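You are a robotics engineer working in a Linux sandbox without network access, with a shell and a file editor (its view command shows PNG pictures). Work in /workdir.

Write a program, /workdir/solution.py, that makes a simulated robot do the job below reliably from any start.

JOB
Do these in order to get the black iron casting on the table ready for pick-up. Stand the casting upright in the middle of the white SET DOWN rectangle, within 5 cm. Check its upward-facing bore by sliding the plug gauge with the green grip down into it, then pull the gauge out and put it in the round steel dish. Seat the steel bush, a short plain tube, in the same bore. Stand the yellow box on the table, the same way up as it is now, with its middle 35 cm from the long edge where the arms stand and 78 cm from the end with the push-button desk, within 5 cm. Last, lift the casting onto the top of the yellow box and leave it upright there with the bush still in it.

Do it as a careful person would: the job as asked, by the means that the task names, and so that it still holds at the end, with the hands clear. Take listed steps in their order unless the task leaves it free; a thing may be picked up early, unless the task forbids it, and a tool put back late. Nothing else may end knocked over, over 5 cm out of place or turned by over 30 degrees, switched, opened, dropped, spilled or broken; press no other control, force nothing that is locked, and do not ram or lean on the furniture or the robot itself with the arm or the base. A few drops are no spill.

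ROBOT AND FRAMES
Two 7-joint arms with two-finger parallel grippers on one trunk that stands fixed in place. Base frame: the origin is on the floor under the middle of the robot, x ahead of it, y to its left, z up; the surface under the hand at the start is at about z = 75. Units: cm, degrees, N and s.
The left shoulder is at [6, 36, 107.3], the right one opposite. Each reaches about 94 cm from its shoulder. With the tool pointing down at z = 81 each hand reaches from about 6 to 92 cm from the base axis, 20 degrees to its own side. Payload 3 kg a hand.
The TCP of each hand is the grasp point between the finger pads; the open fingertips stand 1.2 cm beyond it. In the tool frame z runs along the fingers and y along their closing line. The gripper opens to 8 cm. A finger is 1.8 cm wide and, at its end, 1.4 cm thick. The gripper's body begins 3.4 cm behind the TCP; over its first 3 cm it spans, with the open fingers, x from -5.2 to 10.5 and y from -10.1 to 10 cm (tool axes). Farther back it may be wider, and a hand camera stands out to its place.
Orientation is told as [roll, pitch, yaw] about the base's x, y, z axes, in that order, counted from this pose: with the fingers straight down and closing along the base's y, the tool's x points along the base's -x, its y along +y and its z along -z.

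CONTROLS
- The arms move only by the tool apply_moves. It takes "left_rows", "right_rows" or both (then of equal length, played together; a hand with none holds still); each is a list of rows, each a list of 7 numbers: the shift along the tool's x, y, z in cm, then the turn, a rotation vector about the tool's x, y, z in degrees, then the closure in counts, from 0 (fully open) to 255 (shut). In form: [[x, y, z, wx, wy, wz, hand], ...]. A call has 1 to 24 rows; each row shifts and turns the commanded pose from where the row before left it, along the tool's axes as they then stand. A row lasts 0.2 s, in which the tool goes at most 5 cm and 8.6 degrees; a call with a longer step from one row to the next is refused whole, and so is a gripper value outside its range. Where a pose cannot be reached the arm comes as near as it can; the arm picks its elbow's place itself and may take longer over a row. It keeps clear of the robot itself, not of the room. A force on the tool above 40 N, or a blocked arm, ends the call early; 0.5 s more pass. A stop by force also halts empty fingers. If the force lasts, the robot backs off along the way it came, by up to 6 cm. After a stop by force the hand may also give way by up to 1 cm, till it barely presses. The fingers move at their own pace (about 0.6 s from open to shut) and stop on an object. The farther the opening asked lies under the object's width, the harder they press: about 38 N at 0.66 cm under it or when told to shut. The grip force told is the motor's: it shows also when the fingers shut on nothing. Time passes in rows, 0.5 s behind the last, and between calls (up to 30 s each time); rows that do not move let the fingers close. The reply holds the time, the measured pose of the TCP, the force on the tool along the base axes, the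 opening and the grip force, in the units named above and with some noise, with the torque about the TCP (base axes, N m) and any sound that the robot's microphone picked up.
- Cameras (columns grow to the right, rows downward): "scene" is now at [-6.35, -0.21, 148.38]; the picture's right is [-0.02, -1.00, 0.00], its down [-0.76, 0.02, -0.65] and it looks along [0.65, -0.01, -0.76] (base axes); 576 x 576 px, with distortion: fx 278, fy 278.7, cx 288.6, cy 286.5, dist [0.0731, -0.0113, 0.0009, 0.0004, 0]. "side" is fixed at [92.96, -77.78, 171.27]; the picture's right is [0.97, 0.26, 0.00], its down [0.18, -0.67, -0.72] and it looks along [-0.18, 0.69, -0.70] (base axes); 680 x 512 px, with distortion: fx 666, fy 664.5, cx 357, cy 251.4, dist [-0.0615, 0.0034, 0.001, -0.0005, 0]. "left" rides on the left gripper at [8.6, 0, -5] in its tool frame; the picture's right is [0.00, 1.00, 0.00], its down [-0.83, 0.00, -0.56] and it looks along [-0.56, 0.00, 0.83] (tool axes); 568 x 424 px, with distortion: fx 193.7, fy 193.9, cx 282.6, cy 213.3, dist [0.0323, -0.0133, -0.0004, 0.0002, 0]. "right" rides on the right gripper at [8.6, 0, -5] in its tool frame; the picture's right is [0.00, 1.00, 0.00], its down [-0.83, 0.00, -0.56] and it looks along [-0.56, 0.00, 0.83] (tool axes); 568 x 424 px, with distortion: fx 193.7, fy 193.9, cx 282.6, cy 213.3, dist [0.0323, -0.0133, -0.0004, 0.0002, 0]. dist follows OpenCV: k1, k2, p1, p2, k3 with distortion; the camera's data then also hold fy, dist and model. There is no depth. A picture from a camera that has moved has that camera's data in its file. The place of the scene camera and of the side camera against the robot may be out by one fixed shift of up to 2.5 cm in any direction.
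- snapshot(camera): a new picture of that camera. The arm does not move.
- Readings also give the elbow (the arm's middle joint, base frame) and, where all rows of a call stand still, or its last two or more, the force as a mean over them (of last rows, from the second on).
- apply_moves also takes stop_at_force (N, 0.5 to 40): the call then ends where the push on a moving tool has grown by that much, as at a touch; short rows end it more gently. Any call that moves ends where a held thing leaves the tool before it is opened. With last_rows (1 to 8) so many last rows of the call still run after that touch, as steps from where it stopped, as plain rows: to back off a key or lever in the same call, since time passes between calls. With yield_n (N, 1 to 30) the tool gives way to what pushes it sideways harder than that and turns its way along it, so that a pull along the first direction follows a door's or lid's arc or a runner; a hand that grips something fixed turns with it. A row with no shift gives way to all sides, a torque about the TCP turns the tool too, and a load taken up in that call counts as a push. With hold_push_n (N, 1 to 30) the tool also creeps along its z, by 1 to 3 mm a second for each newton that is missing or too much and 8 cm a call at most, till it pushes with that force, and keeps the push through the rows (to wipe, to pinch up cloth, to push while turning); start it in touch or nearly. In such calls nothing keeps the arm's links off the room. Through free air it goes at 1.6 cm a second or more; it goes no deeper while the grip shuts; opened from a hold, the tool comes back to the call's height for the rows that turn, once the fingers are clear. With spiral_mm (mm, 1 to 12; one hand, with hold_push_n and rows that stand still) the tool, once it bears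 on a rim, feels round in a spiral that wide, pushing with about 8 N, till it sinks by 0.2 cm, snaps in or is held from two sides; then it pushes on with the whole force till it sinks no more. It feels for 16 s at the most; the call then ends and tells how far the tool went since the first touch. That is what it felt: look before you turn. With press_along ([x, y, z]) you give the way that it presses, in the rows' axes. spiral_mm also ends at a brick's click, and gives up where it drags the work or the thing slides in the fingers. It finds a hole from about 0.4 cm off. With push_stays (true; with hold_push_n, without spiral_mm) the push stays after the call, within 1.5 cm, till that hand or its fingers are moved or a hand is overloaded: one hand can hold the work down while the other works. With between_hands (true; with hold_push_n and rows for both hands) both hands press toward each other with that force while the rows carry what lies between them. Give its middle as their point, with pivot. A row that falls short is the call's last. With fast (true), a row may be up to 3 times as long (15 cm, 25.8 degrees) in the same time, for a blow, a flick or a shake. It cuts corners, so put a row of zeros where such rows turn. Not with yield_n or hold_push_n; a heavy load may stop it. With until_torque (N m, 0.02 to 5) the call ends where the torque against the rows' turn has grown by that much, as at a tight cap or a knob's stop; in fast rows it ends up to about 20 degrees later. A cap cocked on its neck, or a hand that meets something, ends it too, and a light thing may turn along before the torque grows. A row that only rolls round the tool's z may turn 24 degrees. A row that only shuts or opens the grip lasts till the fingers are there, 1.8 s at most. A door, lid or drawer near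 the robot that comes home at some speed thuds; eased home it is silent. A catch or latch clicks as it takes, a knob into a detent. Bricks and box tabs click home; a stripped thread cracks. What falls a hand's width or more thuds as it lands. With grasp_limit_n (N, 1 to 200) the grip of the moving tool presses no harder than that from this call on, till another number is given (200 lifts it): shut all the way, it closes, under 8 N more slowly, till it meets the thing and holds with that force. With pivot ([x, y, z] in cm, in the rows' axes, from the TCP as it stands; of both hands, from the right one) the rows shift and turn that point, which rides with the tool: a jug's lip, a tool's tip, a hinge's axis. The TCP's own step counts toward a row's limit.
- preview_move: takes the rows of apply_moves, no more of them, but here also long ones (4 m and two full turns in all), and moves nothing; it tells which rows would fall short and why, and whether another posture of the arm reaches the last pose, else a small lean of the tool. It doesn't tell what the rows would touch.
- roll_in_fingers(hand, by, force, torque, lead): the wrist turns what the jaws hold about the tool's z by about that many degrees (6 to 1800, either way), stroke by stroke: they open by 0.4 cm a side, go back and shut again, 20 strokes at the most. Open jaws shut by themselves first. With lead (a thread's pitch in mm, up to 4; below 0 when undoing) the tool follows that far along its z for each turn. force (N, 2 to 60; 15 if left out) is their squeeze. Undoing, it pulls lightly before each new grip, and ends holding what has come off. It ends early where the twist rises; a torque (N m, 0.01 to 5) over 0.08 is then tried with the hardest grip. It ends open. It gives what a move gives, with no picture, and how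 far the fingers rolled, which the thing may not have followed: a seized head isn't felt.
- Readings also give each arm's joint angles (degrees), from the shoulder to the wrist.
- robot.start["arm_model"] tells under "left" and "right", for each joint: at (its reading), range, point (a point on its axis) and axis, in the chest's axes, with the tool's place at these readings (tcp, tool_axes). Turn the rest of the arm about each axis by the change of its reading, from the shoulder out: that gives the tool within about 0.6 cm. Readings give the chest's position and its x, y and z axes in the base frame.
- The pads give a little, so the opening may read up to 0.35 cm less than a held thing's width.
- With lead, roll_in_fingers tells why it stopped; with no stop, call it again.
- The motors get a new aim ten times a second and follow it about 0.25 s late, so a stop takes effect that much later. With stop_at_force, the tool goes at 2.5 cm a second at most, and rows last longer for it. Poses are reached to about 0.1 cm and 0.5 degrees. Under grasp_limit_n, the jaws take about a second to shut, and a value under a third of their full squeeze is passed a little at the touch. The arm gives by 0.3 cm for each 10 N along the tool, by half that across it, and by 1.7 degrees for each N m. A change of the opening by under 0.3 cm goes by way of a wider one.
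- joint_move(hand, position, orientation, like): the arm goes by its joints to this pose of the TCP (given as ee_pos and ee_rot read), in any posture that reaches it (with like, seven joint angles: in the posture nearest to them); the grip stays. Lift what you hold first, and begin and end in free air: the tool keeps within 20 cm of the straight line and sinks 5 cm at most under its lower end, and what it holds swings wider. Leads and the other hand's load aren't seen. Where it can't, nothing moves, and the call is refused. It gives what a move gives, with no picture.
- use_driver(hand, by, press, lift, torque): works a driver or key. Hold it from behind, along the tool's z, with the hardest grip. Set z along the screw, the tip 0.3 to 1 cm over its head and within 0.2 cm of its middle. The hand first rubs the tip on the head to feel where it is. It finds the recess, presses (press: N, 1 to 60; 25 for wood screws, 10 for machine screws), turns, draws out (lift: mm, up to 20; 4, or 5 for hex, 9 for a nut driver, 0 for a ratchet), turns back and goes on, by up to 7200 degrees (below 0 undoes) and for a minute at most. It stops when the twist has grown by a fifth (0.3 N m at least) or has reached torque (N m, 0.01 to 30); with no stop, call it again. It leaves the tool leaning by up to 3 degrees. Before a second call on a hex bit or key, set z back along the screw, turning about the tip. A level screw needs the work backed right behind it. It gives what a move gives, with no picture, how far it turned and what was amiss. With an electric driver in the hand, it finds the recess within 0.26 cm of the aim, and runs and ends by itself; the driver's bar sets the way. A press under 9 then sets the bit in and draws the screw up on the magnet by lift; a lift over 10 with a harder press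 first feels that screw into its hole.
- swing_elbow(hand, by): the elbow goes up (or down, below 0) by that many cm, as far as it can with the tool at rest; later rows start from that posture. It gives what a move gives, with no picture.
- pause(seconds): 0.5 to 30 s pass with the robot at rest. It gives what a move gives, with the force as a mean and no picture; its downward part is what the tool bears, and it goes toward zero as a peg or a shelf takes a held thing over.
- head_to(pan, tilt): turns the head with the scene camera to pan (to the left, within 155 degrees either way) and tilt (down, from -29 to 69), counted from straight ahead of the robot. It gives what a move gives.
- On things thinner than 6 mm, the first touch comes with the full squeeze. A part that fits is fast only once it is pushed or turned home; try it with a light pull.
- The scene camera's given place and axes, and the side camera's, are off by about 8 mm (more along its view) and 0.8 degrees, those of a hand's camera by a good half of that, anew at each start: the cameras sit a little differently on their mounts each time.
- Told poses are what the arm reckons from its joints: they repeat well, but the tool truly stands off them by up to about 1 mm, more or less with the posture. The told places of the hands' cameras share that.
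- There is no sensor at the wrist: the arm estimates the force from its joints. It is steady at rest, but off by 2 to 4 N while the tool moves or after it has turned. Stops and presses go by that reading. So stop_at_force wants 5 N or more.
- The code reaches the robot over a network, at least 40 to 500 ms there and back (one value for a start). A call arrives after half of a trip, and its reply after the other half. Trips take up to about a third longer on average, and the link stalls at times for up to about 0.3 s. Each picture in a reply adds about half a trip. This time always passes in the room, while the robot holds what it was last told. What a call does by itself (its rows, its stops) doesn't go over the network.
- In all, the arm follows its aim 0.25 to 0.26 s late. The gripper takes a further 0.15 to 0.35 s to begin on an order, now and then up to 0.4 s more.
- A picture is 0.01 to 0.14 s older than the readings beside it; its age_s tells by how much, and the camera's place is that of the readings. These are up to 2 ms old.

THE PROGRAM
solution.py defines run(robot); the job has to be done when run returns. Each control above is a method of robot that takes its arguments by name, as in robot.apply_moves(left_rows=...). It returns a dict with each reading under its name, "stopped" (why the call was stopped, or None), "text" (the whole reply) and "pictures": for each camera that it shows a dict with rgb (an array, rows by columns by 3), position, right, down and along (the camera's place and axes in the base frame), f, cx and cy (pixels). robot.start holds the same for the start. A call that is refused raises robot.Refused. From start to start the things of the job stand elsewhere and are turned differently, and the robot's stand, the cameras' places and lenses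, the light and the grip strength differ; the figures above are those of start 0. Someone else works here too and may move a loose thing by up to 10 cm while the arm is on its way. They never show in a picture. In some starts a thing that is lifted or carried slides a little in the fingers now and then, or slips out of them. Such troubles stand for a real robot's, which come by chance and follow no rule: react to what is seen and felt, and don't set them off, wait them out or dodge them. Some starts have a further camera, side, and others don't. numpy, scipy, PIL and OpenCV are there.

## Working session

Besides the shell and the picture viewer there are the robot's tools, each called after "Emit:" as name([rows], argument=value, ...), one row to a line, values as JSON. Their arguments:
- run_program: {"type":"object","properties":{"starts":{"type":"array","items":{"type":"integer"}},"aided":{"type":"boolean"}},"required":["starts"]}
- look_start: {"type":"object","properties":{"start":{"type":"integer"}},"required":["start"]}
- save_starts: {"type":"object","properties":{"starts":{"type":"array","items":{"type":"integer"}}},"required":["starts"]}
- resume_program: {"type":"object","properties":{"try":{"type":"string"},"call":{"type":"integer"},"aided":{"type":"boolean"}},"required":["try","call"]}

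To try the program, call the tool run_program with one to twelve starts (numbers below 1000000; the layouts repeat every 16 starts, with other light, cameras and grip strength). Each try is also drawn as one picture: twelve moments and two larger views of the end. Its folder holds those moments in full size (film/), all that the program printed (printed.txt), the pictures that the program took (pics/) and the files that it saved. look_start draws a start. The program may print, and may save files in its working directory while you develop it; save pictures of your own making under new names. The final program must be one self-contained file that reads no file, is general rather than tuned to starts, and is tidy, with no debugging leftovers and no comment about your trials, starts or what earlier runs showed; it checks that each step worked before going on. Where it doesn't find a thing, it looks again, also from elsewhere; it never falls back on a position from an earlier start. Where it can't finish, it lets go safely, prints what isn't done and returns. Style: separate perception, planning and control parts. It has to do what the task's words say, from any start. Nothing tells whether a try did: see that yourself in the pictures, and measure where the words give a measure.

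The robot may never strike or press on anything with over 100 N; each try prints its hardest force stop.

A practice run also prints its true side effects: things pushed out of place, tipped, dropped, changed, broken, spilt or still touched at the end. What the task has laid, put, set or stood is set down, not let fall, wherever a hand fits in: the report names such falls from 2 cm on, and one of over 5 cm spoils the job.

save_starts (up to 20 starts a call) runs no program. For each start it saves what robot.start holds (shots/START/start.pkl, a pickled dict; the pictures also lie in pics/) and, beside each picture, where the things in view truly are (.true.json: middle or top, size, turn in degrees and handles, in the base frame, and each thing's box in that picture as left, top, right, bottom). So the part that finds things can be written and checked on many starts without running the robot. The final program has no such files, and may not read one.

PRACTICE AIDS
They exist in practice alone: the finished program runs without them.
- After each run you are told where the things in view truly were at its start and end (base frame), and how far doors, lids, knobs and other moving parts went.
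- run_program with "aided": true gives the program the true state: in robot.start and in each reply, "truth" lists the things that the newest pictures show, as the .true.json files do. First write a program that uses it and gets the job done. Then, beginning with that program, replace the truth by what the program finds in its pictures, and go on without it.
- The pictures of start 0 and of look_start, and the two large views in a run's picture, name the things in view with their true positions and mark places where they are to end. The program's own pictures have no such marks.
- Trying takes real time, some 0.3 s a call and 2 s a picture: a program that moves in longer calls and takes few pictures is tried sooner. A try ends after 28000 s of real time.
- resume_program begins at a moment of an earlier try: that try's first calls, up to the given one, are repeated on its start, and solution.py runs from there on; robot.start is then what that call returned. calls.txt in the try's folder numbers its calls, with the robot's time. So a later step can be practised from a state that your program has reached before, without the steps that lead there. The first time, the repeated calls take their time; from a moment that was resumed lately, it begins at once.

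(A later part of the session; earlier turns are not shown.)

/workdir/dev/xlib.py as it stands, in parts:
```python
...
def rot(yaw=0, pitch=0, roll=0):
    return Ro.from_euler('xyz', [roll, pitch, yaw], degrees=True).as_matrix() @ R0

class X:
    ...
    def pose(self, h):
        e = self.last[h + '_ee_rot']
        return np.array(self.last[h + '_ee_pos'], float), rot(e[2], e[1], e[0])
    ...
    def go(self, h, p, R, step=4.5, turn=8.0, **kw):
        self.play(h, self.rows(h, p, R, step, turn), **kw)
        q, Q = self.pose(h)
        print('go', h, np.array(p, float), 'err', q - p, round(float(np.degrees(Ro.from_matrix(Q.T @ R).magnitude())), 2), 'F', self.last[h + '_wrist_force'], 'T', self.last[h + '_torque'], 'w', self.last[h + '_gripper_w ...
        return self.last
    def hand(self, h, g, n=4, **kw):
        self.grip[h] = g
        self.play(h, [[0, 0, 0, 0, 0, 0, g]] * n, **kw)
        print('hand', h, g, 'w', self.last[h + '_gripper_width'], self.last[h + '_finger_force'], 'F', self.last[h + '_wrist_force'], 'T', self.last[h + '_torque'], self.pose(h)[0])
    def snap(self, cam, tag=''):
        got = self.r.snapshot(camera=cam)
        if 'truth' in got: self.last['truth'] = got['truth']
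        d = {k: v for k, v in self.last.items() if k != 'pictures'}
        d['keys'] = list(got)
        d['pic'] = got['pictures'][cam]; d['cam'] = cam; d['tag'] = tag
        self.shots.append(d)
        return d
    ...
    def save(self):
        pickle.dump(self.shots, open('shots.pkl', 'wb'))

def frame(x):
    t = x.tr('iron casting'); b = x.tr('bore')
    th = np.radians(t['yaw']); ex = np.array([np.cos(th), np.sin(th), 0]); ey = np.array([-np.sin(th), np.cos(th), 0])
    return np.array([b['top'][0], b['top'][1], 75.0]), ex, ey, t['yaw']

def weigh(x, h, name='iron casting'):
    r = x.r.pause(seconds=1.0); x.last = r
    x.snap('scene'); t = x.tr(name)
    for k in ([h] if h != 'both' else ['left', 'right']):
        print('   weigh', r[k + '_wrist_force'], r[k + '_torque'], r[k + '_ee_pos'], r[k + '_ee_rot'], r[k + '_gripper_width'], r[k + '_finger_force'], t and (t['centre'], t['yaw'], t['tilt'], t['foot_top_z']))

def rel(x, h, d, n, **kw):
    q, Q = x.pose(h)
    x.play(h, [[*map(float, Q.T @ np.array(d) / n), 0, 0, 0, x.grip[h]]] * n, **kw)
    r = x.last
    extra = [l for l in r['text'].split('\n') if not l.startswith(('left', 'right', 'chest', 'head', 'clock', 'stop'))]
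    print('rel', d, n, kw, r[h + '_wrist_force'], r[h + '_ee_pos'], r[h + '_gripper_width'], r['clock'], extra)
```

Emit:
run_program(starts=[7], aided=true)

```text
start 7: the program ran to its end; ended at 50 s after 39 calls; force stops 0; side effects: yellow box is still touched; picture: runs/007_start7/film.png
truly, at the start (base frame, cm): iron casting middle [44.9, -9.5, 79.9], turned 142.0 degrees; fixture table set-down area top [56.0, 12.0, 75.0], turned -180.0 degrees; plug gauge middle [43.0, 16.0, 80.2], turned -154.0 degrees; bore top [47.9, -11.3, 76.2], turned 142.0 degrees; steel parts dish middle [37.7, 41.4, 77.1], turned -42.0 degrees; steel bush middle [61.2, -10.3, 77.6], turned -88.0 degrees; yellow box middle [68.0, -27.8, 85.8], turned 0.0 degrees; fixture table top [78.0, -2.0, 75.0], turned -180.0 degrees
truly, at the end (base frame, cm): iron casting middle [44.9, -9.5, 79.9], turned 142.0 degrees; fixture table set-down area top [56.0, 12.0, 75.0], turned -180.0 degrees; plug gauge middle [43.0, 16.0, 80.2], turned -154.0 degrees; bore top [47.9, -11.3, 76.2], turned 142.0 degrees; steel parts dish middle [37.7, 41.4, 77.1], turned -42.0 degrees; steel bush middle [61.2, -10.3, 77.6], turned -88.0 degrees; yellow box middle [59.1, -33.6, 85.8], turned 0.0 degrees; fixture table top [78.0, -2.0, 75.0], turned -180.0 degrees; washer middle [70.0, -13.3, 75.1], turned -180.0 degrees
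truly, parts that move: marking punch slides from 0 (shut) to 52 (open) mm: 0 at the start, 0 to 0 on the way, 0 at the end
4, 89.23] [0.0, -55.0, -0.1] 3.92 0.1 ([68.2, -27.9, 85.8], 1.0, 0, [75.0, 96.6])
hand right 255 w 0.2 24.5 F [-3.4, 0.3, 0.9] T [-0.14, 0.08, -0.03] [ 61.44 -40.16  89.23]
   weigh [-3.1, 0.4, 0.6] [-0.04, 0.31, 0.01] [61.45, -40.15, 89.23] [-0.1, -55.0, 0.4] 0.2 23.6 ([68.3, -27.7, 85.8], 0.0, 0, [75.0, 96.6])
rel [0, 0, 1.0] 4 {} [-1.1, 1.4, -6.0] [61.53, -40.2, 90.06] 0.2 16.7 []
   weigh [-1.2, 0.3, -5.4] [-0.17, 0.13, -0.5] [61.57, -40.24, 90.05] [0.0, -54.3, -0.4] 0.2 23.9 ([68.4, -27.9, 86.2], -1.0, 3, [75.0, 97.4])
rel [0, 0, 1.0] 4 {} [-1.4, 0.8, -5.8] [61.55, -40.18, 91.05] 0.22 19.7 []
   weigh [-1.1, 1.0, -6.7] [-0.38, 0.11, -0.4] [61.55, -40.19, 91.04] [-0.6, -54.1, 0.2] 0.22 23.2 ([68.2, -27.9, 86.7], -1.0, 6, [75.0, 98.4])
rel [0, 0, 2.0] 4 {} [0.1, -1.0, -6.7] [61.45, -40.26, 93.18] 0.22 22.8 []
   weigh [0.0, -1.9, -5.3] [-0.41, 0.36, -0.27] [61.43, -40.25, 93.18] [-0.2, -54.7, -0.1] 0.25 23.9 ([67.5, -28.1, 87.7], -2.0, 15, [75.0, 100.5])
rel [0, 0, -4.0] 8 {} [-4.8, 1.4, 3.4] [61.33, -40.16, 89.39] 0.2 26.7 []
   weigh [-5.1, 1.5, 3.4] [-0.33, -0.17, 0.1] [61.33, -40.16, 89.38] [0.2, -55.7, 0.5] 0.2 23.8 ([67.9, -27.6, 85.9], 1.0, 1, [75.0, 96.8])
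rel [-3, 0, 0] 6 {} [0.7, 1.1, -2.1] [58.48, -40.06, 89.32] 0.2 30.1 []
   weigh [0.4, 0.9, -2.4] [-0.04, -0.14, -0.51] [58.49, -40.07, 89.32] [0.1, -55.0, -0.4] 0.2 24.1 ([65.4, -27.7, 85.8], -1.0, 0, [75.0, 96.7])
rel [-3, 0, 0] 6 {} [1.2, 1.3, -4.9] [55.55, -40.11, 89.31] 0.2 33.5 []
   weigh [1.1, 1.7, -4.6] [-0.07, -0.19, -0.6] [55.55, -40.12, 89.31] [0.1, -54.9, -0.5] 0.2 23.9 ([62.5, -27.8, 85.8], -1.0, 0, [75.0, 96.7])
rel [-3, 0, 0] 6 {} [2.0, 2.8, -4.1] [52.44, -40.05, 89.27] 0.2 37.0 []
   weigh [1.7, 3.1, -3.9] [-0.15, -0.11, -0.67] [52.44, -40.06, 89.27] [0.1, -55.1, -0.7] 0.2 24.6 ([59.5, -27.7, 85.8], -1.0, 0, [75.0, 96.6])
rel [0, -3, 0] 6 {} [-1.2, 3.6, -2.1] [52.38, -43.06, 89.34] 0.2 40.5 []
   weigh [-1.3, 3.0, -2.6] [-0.24, -0.05, 0.01] [52.38, -43.06, 89.34] [-0.1, -54.9, 0.5] 0.2 23.4 ([59.1, -30.6, 85.8], 1.0, 0, [75.0, 96.7])
rel [0, -3, 0] 6 {} [-0.8, 3.7, -0.4] [52.42, -46.05, 89.28] 0.2 44.0 []
   weigh [-0.6, 1.8, -0.3] [-0.15, 0.01, 0.07] [52.41, -46.05, 89.27] [-0.1, -55.1, 0.5] 0.2 24.0 ([59.1, -33.6, 85.8], 1.0, 0, [75.0, 96.6])
hand right 130 w 3.89 0.1 F [-1.3, 2.8, -0.6] T [-0.08, -0.12, -0.35] [ 52.33 -45.99  89.29]
   weigh [-1.5, 2.8, -0.8] [-0.1, -0.13, -0.36] [52.33, -45.99, 89.29] [-0.1, -55.0, 0.5] 3.89 0.1 ([59.1, -33.6, 85.8], 0.0, 0, [75.0, 96.6])
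```

```bash
cd /workdir; head -16 $(ls -d runs/* | tail -1)/printed.txt
```

```text
go right [ 51.97 -40.2   95.88] err [-0.01  0.   -0.03] 0.38 F [0.4, -1.8, 1.9] T [0.07, 0.46, 0.16] w 3.92 0.2 q [-76.5, -47.6, 83.1, 157.1, 142.1, 38.7, -106.3] t 3.9 []
STOPPED stopped in row 3 (right hand): the force on the tool changed by as much as was asked; the commanded pose now lies on the row's line, as far along as the tool got
go right [ 61.8 -40.2  89. ] err [-0.32  0.07  0.24] 0.1 F [-1.0, 1.2, 1.4] T [-0.04, 0.11, -0.18] w 3.92 0.1 q [-102.6, -53.9, 105.9, 139.1, 150.3, 41.1, -107.1] t 9.6 []
   weigh [-0.6, 0.7, 2.1] [-0.09, 0.19, -0.21] [61.49, -40.14, 89.23] [0.0, -55.0, -0.1] 3.92 0.1 ([68.2, -27.9, 85.8], 1.0, 0, [75.0, 96.6])
hand right 255 w 0.2 24.5 F [-3.4, 0.3, 0.9] T [-0.14, 0.08, -0.03] [ 61.44 -40.16  89.23]
   weigh [-3.1, 0.4, 0.6] [-0.04, 0.31, 0.01] [61.45, -40.15, 89.23] [-0.1, -55.0, 0.4] 0.2 23.6 ([68.3, -27.7, 85.8], 0.0, 0, [75.0, 96.6])
rel [0, 0, 1.0] 4 {} [-1.1, 1.4, -6.0] [61.53, -40.2, 90.06] 0.2 16.7 []
   weigh [-1.2, 0.3, -5.4] [-0.17, 0.13, -0.5] [61.57, -40.24, 90.05] [0.0, -54.3, -0.4] 0.2 23.9 ([68.4, -27.9, 86.2], -1.0, 3, [75.0, 97.4])
rel [0, 0, 1.0] 4 {} [-1.4, 0.8, -5.8] [61.55, -40.18, 91.05] 0.22 19.7 []
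   weigh [-1.1, 1.0, -6.7] [-0.38, 0.11, -0.4] [61.55, -40.19, 91.04] [-0.6, -54.1, 0.2] 0.22 23.2 ([68.2, -27.9, 86.7], -1.0, 6, [75.0, 98.4])
rel [0, 0, 2.0] 4 {} [0.1, -1.0, -6.7] [61.45, -40.26, 93.18] 0.22 22.8 []
   weigh [0.0, -1.9, -5.3] [-0.41, 0.36, -0.27] [61.43, -40.25, 93.18] [-0.2, -54.7, -0.1] 0.25 23.9 ([67.5, -28.1, 87.7], -2.0, 15, [75.0, 100.5])
rel [0, 0, -4.0] 8 {} [-4.8, 1.4, 3.4] [61.33, -40.16, 89.39] 0.2 26.7 []
   weigh [-5.1, 1.5, 3.4] [-0.33, -0.17, 0.1] [61.33, -40.16, 89.38] [0.2, -55.7, 0.5] 0.2 23.8 ([67.9, -27.6, 85.9], 1.0, 1, [75.0, 96.8])
rel [-3, 0, 0] 6 {} [0.7, 1.1, -2.1] [58.48, -40.06, 89.32] 0.2 30.1 []
   weigh [0.4, 0.9, -2.4] [-0.04, -0.14, -0.51] [58.49, -40.07, 89.32] [0.1, -55.0, -0.4] 0.2 24.1 ([65.4, -27.7, 85.8], -1.0, 0, [75.0, 96.7])
```

```bash
cd /workdir/dev && cat > e5.py <<'EOF'

def run(robot):
    x = X(robot); x.snap('scene')
    x.go('left', [40, 30, 120], rot(0))
    h = 'right'
    o, ex, ey, yaw = frame(x)
    p = o + [0, 0, 3.7]
    R = rot(yaw - 78)
    op = 85
    x.grip[h] = op
    x.go(h, p + [0, 0, 30], R)
    x.go(h, p + [0, 0, 8], R)
    q, Q = x.pose(h)
    x.go(h, p + [0, 0, 8], R)
    x.go(h, p, R, stop_at_force=8)
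    x.hand(h, 255, 6)
    weigh(x, h)
    rel(x, h, [0, 0, 4], 4)
    weigh(x, h)
    x.snap(h, 'lift'); x.snap('side', 'lift')
    rel(x, h, [0, 0, 10], 10)
    weigh(x, h)
    for n in (4, 2):
        rel(x, h, [-4, 0, 0], n)
        rel(x, h, [4, 0, 0], n)
    weigh(x, h)
    rel(x, h, [0, 0, -11], 11)
    rel(x, h, [0, 0, -5], 14, stop_at_force=20)
    weigh(x, h)
    x.hand(h, op, 6)
    weigh(x, h)
    rel(x, h, [0, 0, 8], 4)
    x.save()
EOF
cat xlib.py e5.py > ../solution.py
```

```text
(no output)
```

Emit:
run_program(starts=[2,3,4,7,10,12], aided=true)

```text
start 2: the program ran to its end; ended at 45 s after 31 calls; force stops 0; side effects: none; picture: runs/008_start2/film.png
truly, at the start (base frame, cm): iron casting middle [51.6, -10.9, 79.9], turned 166.0 degrees; fixture table set-down area top [66.0, 12.0, 75.0], turned 180.0 degrees; plug gauge middle [49.6, 17.7, 80.2], turned -98.0 degrees; bore top [55.1, -11.4, 76.2], turned 166.0 degrees; steel parts dish middle [45.5, 31.0, 77.1], turned -124.0 degrees; steel bush middle [68.2, -1.4, 77.6], turned -152.0 degrees; yellow box middle [83.0, -36.9, 85.8], turned 2.0 degrees; fixture table top [88.0, -2.0, 75.0], turned 180.0 degrees
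truly, at the end (base frame, cm): iron casting middle [51.3, -11.0, 79.9], turned 167.0 degrees; fixture table set-down area top [66.0, 12.0, 75.0], turned 180.0 degrees; plug gauge middle [49.6, 17.7, 80.2], turned -98.0 degrees; bore top [54.8, -11.4, 76.2], turned 167.0 degrees; steel parts dish middle [45.5, 31.0, 77.1], turned -124.0 degrees; steel bush middle [68.2, -1.4, 77.6], turned -152.0 degrees; yellow box middle [83.0, -36.9, 85.8], turned 2.0 degrees; fixture table top [88.0, -2.0, 75.0], turned 180.0 degrees; washer middle [80.0, -12.9, 75.1], turned 180.0 degrees; spanner middle [88.5, -7.2, 75.4], turned -177.0 degrees; marker pen middle [90.5, -12.4, 75.9], turned 176.0 degrees; sponge middle [91.5, 0.1, 76.6]; bush tray middle [87.5, 12.1, 76.1], turned 180.0 degrees
4.0, -61.6] t 6.0 []
go right [ 55.1 -11.4  86.7] err [ 0.07 -0.06  0.08] 0.1 F [-1.5, 1.5, -1.9] T [-0.48, 0.08, 0.03] w 5.3 0.1 q [19.8, 18.5, 6.5, 127.6, -3.8, 33.9, -58.9] t 7.7 []
go right [ 55.1 -11.4  86.7] err [-0.03 -0.07 -0.06] 0.1 F [-1.4, 1.5, -1.8] T [-0.41, 0.09, 0.01] w 5.3 0.1 q [19.9, 18.5, 6.6, 127.8, -3.8, 33.7, -58.8] t 8.6 []
go right [ 55.1 -11.4  78.7] err [0.02 0.01 0.06] 0.1 F [-1.3, 0.6, 3.2] T [-0.13, -0.12, 0.09] w 5.3 0.0 q [20.7, 29.2, 5.3, 126.2, -6.2, 24.7, -57.0] t 12.4 []
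hand right 255 w 4.58 28.3 F [-1.2, 1.4, 1.7] T [-0.24, -0.48, -0.15] [ 55.08 -11.4   78.77]
   weigh [0.9, -0.4, 3.2] [0.05, 0.37, -0.07] [55.08, -11.4, 78.78] [0.0, 0.0, 87.8] 4.58 28.8 ([51.6, -10.9, 79.9], 166.0, 0, [75.0, 84.9])
STOPPED stopped in row 4 (right hand): the held thing left the tool; the commanded pose is now the measured one
rel [0, 0, 4] 4 {} [-0.9, -0.8, -0.2] [55.21, -11.29, 82.99] 0.0 18.4 []
   weigh [0.1, 0.2, 0.0] [0.03, -0.02, -0.04] [55.2, -11.32, 82.94] [-0.2, -0.1, 88.0] 0.0 22.3 ([51.3, -11.0, 79.9], 167.0, 0, [75.0, 84.9])
rel [0, 0, 10] 10 {} [-0.2, 0.9, 1.4] [55.1, -11.3, 92.97] 0.0 23.7 []
   weigh [-0.3, 0.5, 1.7] [0.04, -0.07, -0.03] [55.1, -11.31, 92.95] [-0.2, -0.1, 88.0] 0.0 22.0 ([51.3, -11.0, 79.9], 167.0, 0, [75.0, 84.9])
rel [-4, 0, 0] 4 {} [-0.6, 0.7, 0.4] [51.17, -11.35, 92.96] 0.0 27.1 []
rel [4, 0, 0] 4 {} [0.4, 0.6, 0.5] [55.15, -11.31, 92.93] 0.0 28.6 []
rel [-4, 0, 0] 2 {} [1.4, 2.3, 0.4] [51.14, -11.37, 92.97] 0.0 29.7 []
rel [4, 0, 0] 2 {} [-0.7, -0.4, -0.6] [55.2, -11.32, 92.96] 0.0 30.8 []
   weigh [0.1, 1.8, 1.2] [-0.19, -0.07, -0.09] [55.18, -11.33, 92.92] [-0.2, -0.1, 88.0] 0.0 22.4 ([51.3, -11.0, 79.9], 167.0, 0, [75.0, 84.9])
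rel [0, 0, -11] 11 {} [-1.4, 1.4, 1.8] [55.24, -11.32, 81.92] 0.0 35.6 []
STOPPED stopped in row 6 (right hand): the force on the tool changed by as much as was asked; the commanded pose now lies on the row's line, as far along as the tool got
rel [0, 0, -5] 14 {'stop_at_force': 20} [-1.5, -0.8, 2.9] [55.24, -11.27, 81.26] 0.0 37.4 []
   weigh [-0.9, 0.1, 0.7] [-0.05, -0.07, -0.01] [55.23, -11.28, 81.26] [-0.4, 0.0, 88.0] 0.0 22.8 ([51.3, -11.0, 79.9], 167.0, 0, [75.0, 84.9])
hand right 85 w 5.28 0.2 F [-0.5, -0.9, 0.3] T [0.07, 0.01, 0.02] [ 55.19 -11.3   81.22]
   weigh [-0.4, -0.8, -0.1] [0.04, -0.02, 0.03] [55.19, -11.3, 81.22] [-0.4, 0.0, 88.0] 5.28 0.0 ([51.3, -11.0, 79.9], 167.0, 0, [75.0, 84.9])
rel [0, 0, 8] 4 {} [0.8, -0.3, -0.5] [55.2, -11.35, 89.19] 5.28 45.3 []

start 3: the program ran to its end; ended at 42 s after 31 calls; force stops 2, the hardest at 65 N; side effects: none; picture: runs/008_start3/film.png
truly, at the start (base frame, cm): iron casting middle [50.4, -27.7, 79.9], turned 81.0 degrees; fixture table set-down area top [61.0, 17.0, 75.0], turned -180.0 degrees; plug gauge middle [46.6, 7.5, 80.2], turned 87.0 degrees; bore top [50.3, -31.2, 76.2], turned 81.0 degrees; steel parts dish middle [32.7, 10.7, 77.1], turned -153.0 degrees; steel bush middle [58.8, 2.7, 77.6], turned 114.0 degrees; yellow box middle [73.0, -28.4, 85.8], turned 0.0 degrees; fixture table top [83.0, 3.0, 75.0], turned -180.0 degrees
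truly, at the end (base frame, cm): iron casting middle [48.9, -27.9, 79.9], turned 75.0 degrees; fixture table set-down area top [61.0, 17.0, 75.0], turned -180.0 degrees; plug gauge middle [46.6, 7.5, 80.2], turned 87.0 degrees; bore top [48.3, -31.4, 76.2], turned 75.0 degrees; steel parts dish middle [32.7, 10.7, 77.1], turned -153.0 degrees; steel bush middle [58.8, 2.7, 77.6], turned 114.0 degrees; yellow box middle [73.0, -28.4, 85.8], turned 0.0 degrees; fixture table top [83.0, 3.0, 75.0], turned -180.0 degrees; washer middle [75.0, -13.9, 75.1], turned -180.0 degrees; marker pen middle [85.5, -13.4, 75.9], turned 176.0 degrees; spanner middle [83.5, -8.3, 75.4], turned -177.0 degrees
.3, 26.6, 4.2] t 6.8 []
go right [ 50.3 -31.2  78.7] err [ 0.02  0.05 -0.01] 0.4 F [0.1, 1.8, 1.6] T [-0.09, 0.01, 0.14] w 5.3 0.0 q [1.9, 19.1, 3.5, 146.4, -3.0, 14.6, 5.2] t 10.7 []
hand right 255 w 4.59 25.5 F [-0.7, -1.1, 1.3] T [0.07, -0.13, -0.12] [ 50.32 -31.25  78.72]
   weigh [-1.0, -1.9, 1.1] [-0.34, -0.08, -0.3] [50.32, -31.25, 78.74] [0.4, 0.0, 2.6] 4.59 26.0 ([50.4, -27.7, 79.9], 81.0, 0, [75.0, 84.9])
STOPPED stopped in row 4 (right hand): the force on the tool passed its limit at 40 N (the readings are from after the stop); the commanded pose is now the measured one
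rel [0, 0, 4] 4 {} [2.1, -0.1, -1.6] [50.05, -31.25, 80.67] 4.5 16.7 []
   weigh [2.3, 0.0, 0.2] [-0.11, -0.21, -0.52] [50.04, -31.25, 80.69] [0.2, 0.0, 2.7] 4.5 24.2 ([50.2, -27.6, 79.9], 81.0, 0, [75.0, 84.9])
STOPPED stopped in row 4 (right hand): the held thing left the tool; the commanded pose is now the measured one
rel [0, 0, 10] 10 {} [-0.7, 1.0, 1.0] [50.05, -31.25, 82.88] 0.0 21.1 []
   weigh [0.1, 0.6, 0.0] [0.0, -0.22, -0.09] [50.04, -31.22, 82.86] [0.0, -0.1, 2.8] 0.0 20.5 ([50.0, -27.7, 79.9], 80.0, 0, [75.0, 84.9])
rel [-4, 0, 0] 4 {} [7.5, 1.0, 1.2] [46.27, -31.16, 82.97] 0.0 24.8 []
rel [4, 0, 0] 4 {} [-0.7, 1.2, 0.6] [50.03, -31.13, 82.81] 0.0 26.4 []
rel [-4, 0, 0] 2 {} [8.3, 2.3, -0.5] [46.26, -31.1, 82.89] 0.0 27.6 []
rel [4, 0, 0] 2 {} [0.5, 0.6, 1.2] [49.98, -31.17, 82.83] 0.0 28.8 []
   weigh [0.8, 0.7, 0.9] [-0.03, -0.12, -0.04] [49.96, -31.17, 82.81] [0.0, -0.1, 2.8] 0.0 20.6 ([48.9, -27.9, 79.9], 75.0, 0, [75.0, 84.9])
STOPPED stopped in row 5 (right hand): the force on the tool passed its limit at 65 N (the readings are from after the stop); the commanded pose is now the measured one
rel [0, 0, -11] 11 {} [-0.5, 2.6, 6.2] [50.16, -31.13, 81.23] 0.0 32.6 []
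STOPPED stopped in row 3 (right hand): the force on the tool changed by as much as was asked; the commanded pose now lies on the row's line, as far along as the tool got
rel [0, 0, -5] 14 {'stop_at_force': 20} [-1.4, -0.6, 2.6] [50.11, -31.13, 81.23] 0.0 34.0 []
   weigh [-0.5, 0.0, 0.1] [-0.01, -0.15, 0.09] [50.15, -31.13, 81.23] [0.0, -0.1, 2.8] 0.0 20.5 ([48.9, -27.9, 79.9], 75.0, 0, [75.0, 84.9])
hand right 85 w 5.33 0.1 F [-0.8, 0.3, -0.1] T [0.0, -0.22, 0.11] [ 50.09 -31.13  81.25]
   weigh [-0.7, 0.4, -0.1] [-0.03, -0.25, 0.12] [50.09, -31.13, 81.25] [0.0, -0.1, 2.8] 5.33 0.1 ([48.9, -27.9, 79.9], 75.0, 0, [75.0, 84.9])
rel [0, 0, 8] 4 {} [-0.2, -1.3, -0.9] [50.07, -31.16, 89.23] 5.33 42.1 []

start 4: the program ran to its end; ended at 49 s after 31 calls; force stops 4, the hardest at 40 N; side effects: casting was dragged, not carried; picture: runs/008_start4/film.png
truly, at the start (base frame, cm): iron casting middle [36.1, -23.7, 79.9], turned 27.0 degrees; fixture table set-down area top [61.0, 17.0, 75.0], turned 180.0 degrees; plug gauge middle [44.5, 17.2, 80.2], turned -153.0 degrees; bore top [33.1, -25.6, 76.2], turned 27.0 degrees; steel parts dish middle [37.5, 30.6, 77.1], turned -178.0 degrees; steel bush middle [71.7, -6.2, 77.6], turned 110.0 degrees; yellow box middle [71.9, -29.0, 85.8], turned -1.0 degrees; fixture table top [83.0, 3.0, 75.0], turned 180.0 degrees
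truly, at the end (base frame, cm): iron casting middle [35.3, -23.4, 79.9], turned 32.0 degrees; fixture table set-down area top [61.0, 17.0, 75.0], turned 180.0 degrees; plug gauge middle [44.5, 17.2, 80.2], turned -153.0 degrees; steel parts dish middle [37.5, 30.6, 77.1], turned -178.0 degrees; steel bush middle [71.7, -6.2, 77.6], turned 110.0 degrees; yellow box middle [71.9, -29.0, 85.8], turned -1.0 degrees; fixture table top [83.0, 3.0, 75.0], turned 180.0 degrees
0.6, 0.6] T [-0.02, -0.22, -0.12] w 5.31 0.2 q [-62.5, -39.5, 109.1, 164.3, 88.7, 36.7, 13.9] t 13.4 []
hand right 255 w 4.59 35.0 F [-0.7, 1.4, -0.1] T [0.04, -0.33, -0.1] [ 33.14 -25.66  78.71]
   weigh [-1.2, 1.6, 1.5] [0.1, -0.35, -0.23] [33.13, -25.65, 78.73] [-0.1, -0.3, -51.1] 4.59 35.0 ([36.1, -23.7, 79.9], 27.0, 0, [75.0, 84.9])
STOPPED stopped in row 4 (right hand): the force on the tool passed its limit at 40 N (the readings are from after the stop); the commanded pose is now the measured one
rel [0, 0, 4] 4 {} [-3.1, 0.9, -0.6] [32.99, -25.69, 79.98] 4.54 19.9 []
   weigh [-1.1, 0.7, -0.3] [0.24, -0.35, -0.3] [33.0, -25.69, 79.97] [-0.5, -0.1, -51.3] 4.54 33.2 ([35.9, -23.8, 79.9], 27.0, 0, [75.0, 84.9])
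STOPPED stopped in row 3 (right hand): the force on the tool passed its limit at 40 N (the readings are from after the stop); the commanded pose is now the measured one
rel [0, 0, 10] 10 {} [-0.5, -0.3, -1.0] [32.92, -25.71, 80.45] 4.51 25.4 []
   weigh [0.0, 0.8, -2.7] [0.17, -0.35, -0.27] [32.91, -25.7, 80.47] [-0.9, -0.1, -51.7] 4.51 32.0 ([35.8, -23.8, 79.9], 27.0, 0, [75.0, 84.9])
rel [-4, 0, 0] 4 {} [7.6, 1.0, -1.6] [29.12, -25.73, 80.51] 4.49 29.6 []
rel [4, 0, 0] 4 {} [-11.9, 1.4, 5.8] [32.7, -25.71, 80.46] 4.48 31.3 []
rel [-4, 0, 0] 2 {} [11.1, 1.9, 0.1] [29.17, -25.66, 80.48] 4.49 32.6 []
rel [4, 0, 0] 2 {} [-7.6, 0.7, 1.4] [32.73, -25.66, 80.43] 4.49 33.9 []
   weigh [-8.8, -0.2, 4.3] [-0.12, -0.4, 0.16] [32.73, -25.67, 80.42] [-1.2, 0.1, -51.1] 4.49 31.5 ([35.4, -23.4, 79.9], 32.0, 0, [75.0, 84.9])
STOPPED stopped in row 2 (right hand): the force on the tool passed its limit at 40 N (the readings are from after the stop); the commanded pose is now the measured one
rel [0, 0, -11] 11 {} [-1.3, 0.3, -0.4] [32.77, -25.72, 80.24] 4.49 37.7 []
STOPPED stopped in row 3 (right hand): the force on the tool passed its limit at 40 N (the readings are from after the stop); the commanded pose is now the measured one
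rel [0, 0, -5] 14 {'stop_at_force': 20} [-4.5, 1.2, -0.1] [32.74, -25.71, 80.1] 4.51 39.4 []
   weigh [-3.3, 1.1, 1.8] [-0.07, 0.27, -0.24] [32.74, -25.71, 80.1] [-0.8, 0.0, -51.0] 4.49 31.7 ([35.3, -23.4, 79.9], 32.0, 0, [75.0, 84.9])
hand right 85 w 5.31 0.1 F [1.4, 0.0, 0.1] T [0.03, 0.13, -0.19] [ 32.84 -25.71  80.1 ]
   weigh [0.9, 0.2, 0.3] [0.01, 0.12, -0.17] [32.84, -25.71, 80.1] [-0.8, 0.0, -51.0] 5.31 0.1 ([35.3, -23.4, 79.9], 32.0, 0, [75.0, 84.9])
rel [0, 0, 8] 4 {} [0.6, -0.3, -1.4] [32.74, -25.78, 88.12] 5.31 48.7 []

start 7: the program ran to its end; ended at 36 s after 31 calls; force stops 2, the hardest at 56 N; side effects: none; picture: runs/008_start7/film.png
truly, at the start (base frame, cm): iron casting middle [44.9, -9.5, 79.9], turned 142.0 degrees; fixture table set-down area top [56.0, 12.0, 75.0], turned -180.0 degrees; plug gauge middle [43.0, 16.0, 80.2], turned -154.0 degrees; bore top [47.9, -11.3, 76.2], turned 142.0 degrees; steel parts dish middle [37.7, 41.4, 77.1], turned -42.0 degrees; steel bush middle [61.2, -10.3, 77.6], turned -88.0 degrees; yellow box middle [68.0, -27.8, 85.8], turned 0.0 degrees; fixture table top [78.0, -2.0, 75.0], turned -180.0 degrees
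truly, at the end (base frame, cm): iron casting middle [44.6, -9.6, 79.9], turned 142.0 degrees; fixture table set-down area top [56.0, 12.0, 75.0], turned -180.0 degrees; plug gauge middle [43.0, 16.0, 80.2], turned -154.0 degrees; bore top [47.6, -11.5, 76.2], turned 142.0 degrees; steel parts dish middle [37.7, 41.4, 77.1], turned -42.0 degrees; steel bush middle [61.2, -10.3, 77.6], turned -88.0 degrees; yellow box middle [68.0, -27.8, 85.8], turned 0.0 degrees; fixture table top [78.0, -2.0, 75.0], turned -180.0 degrees; washer middle [70.0, -13.3, 75.1], turned -180.0 degrees; spanner middle [78.5, -7.6, 75.4], turned -177.0 degrees; marker pen middle [80.5, -12.8, 75.9], turned 176.0 degrees; sponge middle [81.5, -0.3, 76.6]; bush tray middle [77.5, 11.7, 76.1], turned -180.0 degrees; outer green start button middle [52.5, 43.7, 81.8], slid to -0.0 (shut 0.0, open 0.4); blue reset button middle [58.5, 43.7, 81.8], slid to -0.0 (shut 0.0, open 0.4)
truly, parts that move: outer green start button slides from 0 (shut) to 4 (open) mm: -0 at the start, -0 to -0 on the way, -0 at the end; blue reset button slides from 0 (shut) to 4 (open) mm: -0 at the start, -0 to -0 on the way, -0 at the end
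2, -30.2] t 6.4 []
go right [ 47.9 -11.3  78.7] err [-0.01 -0.02  0.01] 0.58 F [2.7, 1.7, 2.1] T [-0.1, 0.31, 0.02] w 5.29 0.0 q [20.2, 23.1, 8.6, 138.8, -10.9, 18.2, -26.0] t 10.2 []
hand right 255 w 4.59 23.6 F [0.2, 2.1, 2.4] T [-0.22, 0.31, 0.04] [ 47.91 -11.33  78.74]
   weigh [0.1, 2.2, 2.2] [-0.18, 0.26, -0.08] [47.91, -11.33, 78.74] [-0.2, 0.0, 64.2] 4.59 23.7 ([44.9, -9.5, 79.9], 142.0, 0, [75.0, 84.9])
STOPPED stopped in row 4 (right hand): the force on the tool passed its limit at 40 N (the readings are from after the stop); the commanded pose is now the measured one
rel [0, 0, 4] 4 {} [3.1, 0.2, 1.3] [47.76, -11.39, 80.66] 4.51 15.3 []
   weigh [2.7, 0.1, 2.4] [0.08, 0.08, -0.05] [47.76, -11.39, 80.66] [0.0, 0.1, 64.0] 4.51 22.0 ([44.7, -9.6, 79.9], 142.0, 0, [75.0, 84.9])
STOPPED stopped in row 4 (right hand): the held thing left the tool; the commanded pose is now the measured one
rel [0, 0, 10] 10 {} [-0.1, 1.7, -0.1] [47.67, -11.43, 82.98] 0.0 18.6 []
   weigh [0.3, 2.5, 0.2] [-0.19, -0.05, -0.03] [47.7, -11.43, 82.93] [0.1, 0.1, 64.0] 0.0 18.3 ([44.6, -9.6, 79.9], 142.0, 0, [75.0, 84.9])
rel [-4, 0, 0] 4 {} [2.9, 0.5, 1.0] [43.64, -11.47, 82.92] 0.0 21.6 []
rel [4, 0, 0] 4 {} [1.9, -0.4, -0.2] [47.65, -11.45, 82.93] 0.0 23.0 []
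rel [-4, 0, 0] 2 {} [2.4, 1.0, 0.6] [43.7, -11.41, 82.95] 0.0 23.9 []
rel [4, 0, 0] 2 {} [0.2, -0.2, 2.5] [47.66, -11.44, 82.94] 0.0 24.9 []
   weigh [0.8, 0.4, 2.2] [-0.06, 0.05, -0.09] [47.65, -11.43, 82.95] [0.1, 0.1, 64.0] 0.0 18.1 ([44.6, -9.6, 79.9], 142.0, 0, [75.0, 84.9])
STOPPED stopped in row 5 (right hand): the force on the tool passed its limit at 56 N (the readings are from after the stop); the commanded pose is now the measured one
rel [0, 0, -11] 11 {} [0.5, 1.1, -0.7] [47.66, -11.44, 81.28] 0.0 28.0 []
STOPPED stopped in row 3 (right hand): the force on the tool changed by as much as was asked; the commanded pose now lies on the row's line, as far along as the tool got
rel [0, 0, -5] 14 {'stop_at_force': 20} [-1.7, 0.0, 2.4] [47.77, -11.41, 81.25] 0.0 29.2 []
   weigh [-1.6, 0.7, 1.5] [0.11, -0.11, -0.07] [47.78, -11.42, 81.25] [-0.1, -0.5, 64.2] 0.0 18.2 ([44.6, -9.6, 79.9], 142.0, 0, [75.0, 84.9])
hand right 85 w 5.35 0.0 F [-1.2, -0.9, 0.2] T [0.06, -0.05, -0.11] [ 47.7  -11.44  81.21]
   weigh [-1.2, -0.6, -0.1] [0.06, -0.03, -0.11] [47.7, -11.44, 81.21] [-0.1, -0.5, 64.2] 5.35 0.1 ([44.6, -9.6, 79.9], 142.0, 0, [75.0, 84.9])
rel [0, 0, 8] 4 {} [0.9, 0.7, 0.1] [47.71, -11.46, 89.23] 5.35 36.1 []

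start 10: the program ran to its end; ended at 42 s after 31 calls; force stops 2, the hardest at 40 N; side effects: none; picture: runs/008_start10/film.png
truly, at the start (base frame, cm): iron casting middle [46.0, -18.0, 79.9], turned 29.0 degrees; fixture table set-down area top [61.0, 22.0, 75.0], turned -180.0 degrees; plug gauge middle [50.7, 7.9, 80.2], turned 46.0 degrees; bore top [43.1, -20.1, 76.2], turned 29.0 degrees; steel parts dish middle [40.1, 26.6, 77.1], turned 42.0 degrees; steel bush middle [61.0, -9.2, 77.6], turned 58.0 degrees; yellow box middle [69.4, -35.1, 85.8], turned 88.0 degrees; fixture table top [83.0, 8.0, 75.0], turned -180.0 degrees
truly, at the end (base frame, cm): iron casting middle [45.6, -18.4, 79.9], turned 31.0 degrees; fixture table set-down area top [61.0, 22.0, 75.0], turned -180.0 degrees; plug gauge middle [50.7, 7.9, 80.2], turned 46.0 degrees; bore top [42.8, -20.5, 76.2], turned 31.0 degrees; steel parts dish middle [40.1, 26.6, 77.1], turned 42.0 degrees; steel bush middle [61.0, -9.2, 77.6], turned 58.0 degrees; yellow box middle [69.4, -35.1, 85.8], turned 88.0 degrees; fixture table top [83.0, 8.0, 75.0], turned -180.0 degrees; washer middle [75.0, -19.6, 75.1], turned -180.0 degrees; spanner middle [83.5, -13.9, 75.4], turned -177.0 degrees; marker pen middle [85.5, -19.1, 75.9], turned 176.0 degrees
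 -20.1  78.7] err [-0.02 -0.08 -0.06] 0.37 F [-1.9, -0.3, -0.7] T [-0.07, -0.09, -0.13] w 5.29 0.0 q [6.6, 16.1, 12.5, 153.3, -18.9, 11.7, 86.0] t 11.5 []
hand right 255 w 4.59 42.0 F [-1.4, -1.3, -1.3] T [0.14, -0.01, -0.16] [ 43.12 -20.14  78.68]
   weigh [-1.4, -1.0, -1.6] [0.06, -0.12, -0.25] [43.12, -20.14, 78.68] [-0.3, -0.3, -48.9] 4.59 41.6 ([45.9, -18.1, 79.9], 29.0, 0, [75.0, 84.9])
STOPPED stopped in row 4 (right hand): the force on the tool passed its limit at 40 N (the readings are from after the stop); the commanded pose is now the measured one
rel [0, 0, 4] 4 {} [-3.6, -1.3, -5.0] [42.89, -20.43, 80.65] 4.49 17.8 []
   weigh [-5.0, -2.5, 0.1] [0.11, 0.02, -0.34] [42.89, -20.43, 80.65] [-0.7, -0.1, -49.6] 4.49 38.0 ([45.6, -18.3, 79.9], 31.0, 0, [75.0, 84.9])
STOPPED stopped in row 4 (right hand): the held thing left the tool; the commanded pose is now the measured one
rel [0, 0, 10] 10 {} [-0.2, -0.7, -0.4] [42.99, -20.3, 82.89] 0.0 21.8 []
   weigh [-0.6, -0.9, -0.8] [0.06, 0.14, -0.21] [42.99, -20.3, 82.88] [-0.6, 0.0, -49.4] 0.0 31.8 ([45.6, -18.4, 79.9], 31.0, 0, [75.0, 84.9])
rel [-4, 0, 0] 4 {} [-0.5, -1.1, -0.4] [38.99, -20.29, 82.88] 0.0 25.2 []
rel [4, 0, 0] 4 {} [-0.3, 1.4, -1.1] [42.95, -20.33, 82.82] 0.0 26.8 []
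rel [-4, 0, 0] 2 {} [-1.0, -0.7, 0.2] [38.93, -20.34, 82.87] 0.0 27.9 []
rel [4, 0, 0] 2 {} [-0.4, -1.2, 0.0] [42.9, -20.35, 82.83] 0.0 29.0 []
   weigh [0.2, -0.7, -0.1] [-0.09, 0.06, -0.13] [42.89, -20.34, 82.84] [-0.6, 0.0, -49.4] 0.0 32.1 ([45.6, -18.4, 79.9], 31.0, 0, [75.0, 84.9])
STOPPED stopped in row 3 (right hand): the force on the tool passed its limit at 40 N (the readings are from after the stop); the commanded pose is now the measured one
rel [0, 0, -11] 11 {} [0.6, -0.5, 0.7] [42.9, -20.34, 81.25] 0.0 32.2 []
STOPPED stopped in row 3 (right hand): the force on the tool changed by as much as was asked; the commanded pose now lies on the row's line, as far along as the tool got
rel [0, 0, -5] 14 {'stop_at_force': 20} [-1.6, -2.1, 2.9] [42.9, -20.34, 81.24] 0.0 33.6 []
   weigh [-0.3, -2.0, 0.7] [0.2, -0.06, -0.09] [42.9, -20.35, 81.25] [-0.7, 0.2, -49.4] 0.0 32.6 ([45.6, -18.4, 79.9], 31.0, 0, [75.0, 84.9])
hand right 85 w 5.33 0.0 F [-0.7, -0.7, 0.4] T [0.13, -0.1, -0.13] [ 42.9  -20.36  81.23]
   weigh [-0.8, -0.6, 0.3] [0.11, -0.11, -0.14] [42.91, -20.36, 81.23] [-0.6, 0.2, -49.4] 5.33 0.1 ([45.6, -18.4, 79.9], 31.0, 0, [75.0, 84.9])
rel [0, 0, 8] 4 {} [-0.7, -0.7, -0.8] [42.84, -20.29, 89.2] 5.33 41.6 []

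start 12: the program ran to its end; ended at 39 s after 31 calls; force stops 3, the hardest at 59 N; side effects: none; picture: runs/008_start12/film.png
truly, at the start (base frame, cm): iron casting middle [43.7, -19.3, 79.9], turned 73.0 degrees; fixture table set-down area top [71.0, 27.0, 75.0], turned -180.0 degrees; plug gauge middle [55.9, 11.2, 80.2], turned -93.0 degrees; bore top [43.1, -22.8, 76.2], turned 73.0 degrees; steel parts dish middle [44.9, 28.4, 77.1], turned -143.0 degrees; steel bush middle [70.9, 8.6, 77.6], turned 75.0 degrees; yellow box middle [83.0, -29.4, 85.8], turned 0.0 degrees; fixture table top [93.0, 13.0, 75.0], turned -180.0 degrees
truly, at the end (base frame, cm): iron casting middle [41.7, -19.9, 79.9], turned 70.0 degrees; fixture table set-down area top [71.0, 27.0, 75.0], turned -180.0 degrees; plug gauge middle [55.9, 11.2, 80.2], turned -93.0 degrees; bore top [40.9, -23.3, 76.2], turned 70.0 degrees; steel parts dish middle [44.9, 28.4, 77.1], turned -143.0 degrees; steel bush middle [70.9, 8.6, 77.6], turned 75.0 degrees; yellow box middle [83.0, -29.4, 85.8], turned 0.0 degrees; fixture table top [93.0, 13.0, 75.0], turned -180.0 degrees
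71 F [-2.9, -1.8, 1.3] T [-0.05, -0.36, -0.18] w 5.3 0.0 q [8.3, 14.7, 8.4, 155.2, -12.7, 10.9, 34.4] t 10.7 []
hand right 255 w 4.57 42.4 F [0.8, -0.9, 1.1] T [-0.37, -0.4, -0.34] [ 43.13 -22.84  78.77]
   weigh [0.5, -1.2, 1.3] [0.34, -0.35, -0.25] [43.12, -22.84, 78.78] [-0.2, 0.1, -5.6] 4.57 42.8 ([43.7, -19.4, 79.9], 73.0, 0, [75.0, 84.9])
STOPPED stopped in row 4 (right hand): the force on the tool passed its limit at 40 N (the readings are from after the stop); the commanded pose is now the measured one
rel [0, 0, 4] 4 {} [-3.1, -4.8, -2.7] [42.76, -23.18, 79.23] 4.56 16.9 []
   weigh [3.0, -3.1, 1.4] [1.14, -0.1, -0.15] [42.76, -23.18, 79.24] [-1.3, 0.3, -5.7] 4.57 42.6 ([43.3, -19.7, 79.9], 73.0, 0, [75.0, 84.9])
STOPPED stopped in row 5 (right hand): the force on the tool passed its limit at 40 N (the readings are from after the stop); the commanded pose is now the measured one
rel [0, 0, 10] 10 {} [-1.6, -0.4, 1.8] [42.51, -23.26, 81.95] 2.58 20.8 []
   weigh [-2.0, -0.9, 0.9] [0.03, -0.17, -0.13] [42.46, -23.29, 81.94] [-2.7, 0.4, -5.5] 0.0 33.5 ([42.9, -19.8, 79.9], 75.0, 0, [75.0, 84.9])
rel [-4, 0, 0] 4 {} [6.2, -1.0, 3.4] [38.62, -23.34, 81.9] 0.0 24.1 []
rel [4, 0, 0] 4 {} [-2.7, -0.8, 1.3] [42.47, -23.27, 81.86] 0.0 25.5 []
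rel [-4, 0, 0] 2 {} [7.1, -1.2, 1.0] [38.54, -23.27, 81.91] 0.0 26.5 []
rel [4, 0, 0] 2 {} [-3.1, -0.5, 1.0] [42.46, -23.25, 81.82] 0.0 27.5 []
   weigh [-3.0, -1.2, 0.5] [0.07, -0.47, -0.22] [42.43, -23.25, 81.83] [-2.7, 0.4, -5.5] 0.0 33.1 ([41.7, -19.9, 79.9], 70.0, 0, [75.0, 84.9])
STOPPED stopped in row 3 (right hand): the force on the tool passed its limit at 59 N (the readings are from after the stop); the commanded pose is now the measured one
rel [0, 0, -11] 11 {} [-2.1, 1.6, 2.8] [42.56, -23.18, 81.26] 0.0 30.6 []
STOPPED stopped in row 3 (right hand): the force on the tool changed by as much as was asked; the commanded pose now lies on the row's line, as far along as the tool got
rel [0, 0, -5] 14 {'stop_at_force': 20} [-0.8, -2.1, 3.6] [42.54, -23.17, 81.25] 0.0 31.9 []
   weigh [-0.3, -1.3, 0.4] [0.2, 0.04, -0.05] [42.55, -23.28, 81.26] [-1.9, 0.1, -5.4] 0.0 33.2 ([41.7, -19.9, 79.9], 70.0, 0, [75.0, 84.9])
hand right 85 w 5.32 0.0 F [1.7, 0.0, -0.6] T [0.09, 0.12, -0.05] [ 42.52 -23.24  81.24]
   weigh [2.1, -0.3, -0.6] [0.13, 0.18, -0.03] [42.52, -23.24, 81.24] [-2.2, 0.4, -5.4] 5.32 0.1 ([41.7, -19.9, 79.9], 70.0, 0, [75.0, 84.9])
rel [0, 0, 8] 4 {} [1.0, -1.3, -1.2] [42.52, -23.24, 89.21] 5.32 39.4 []
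```

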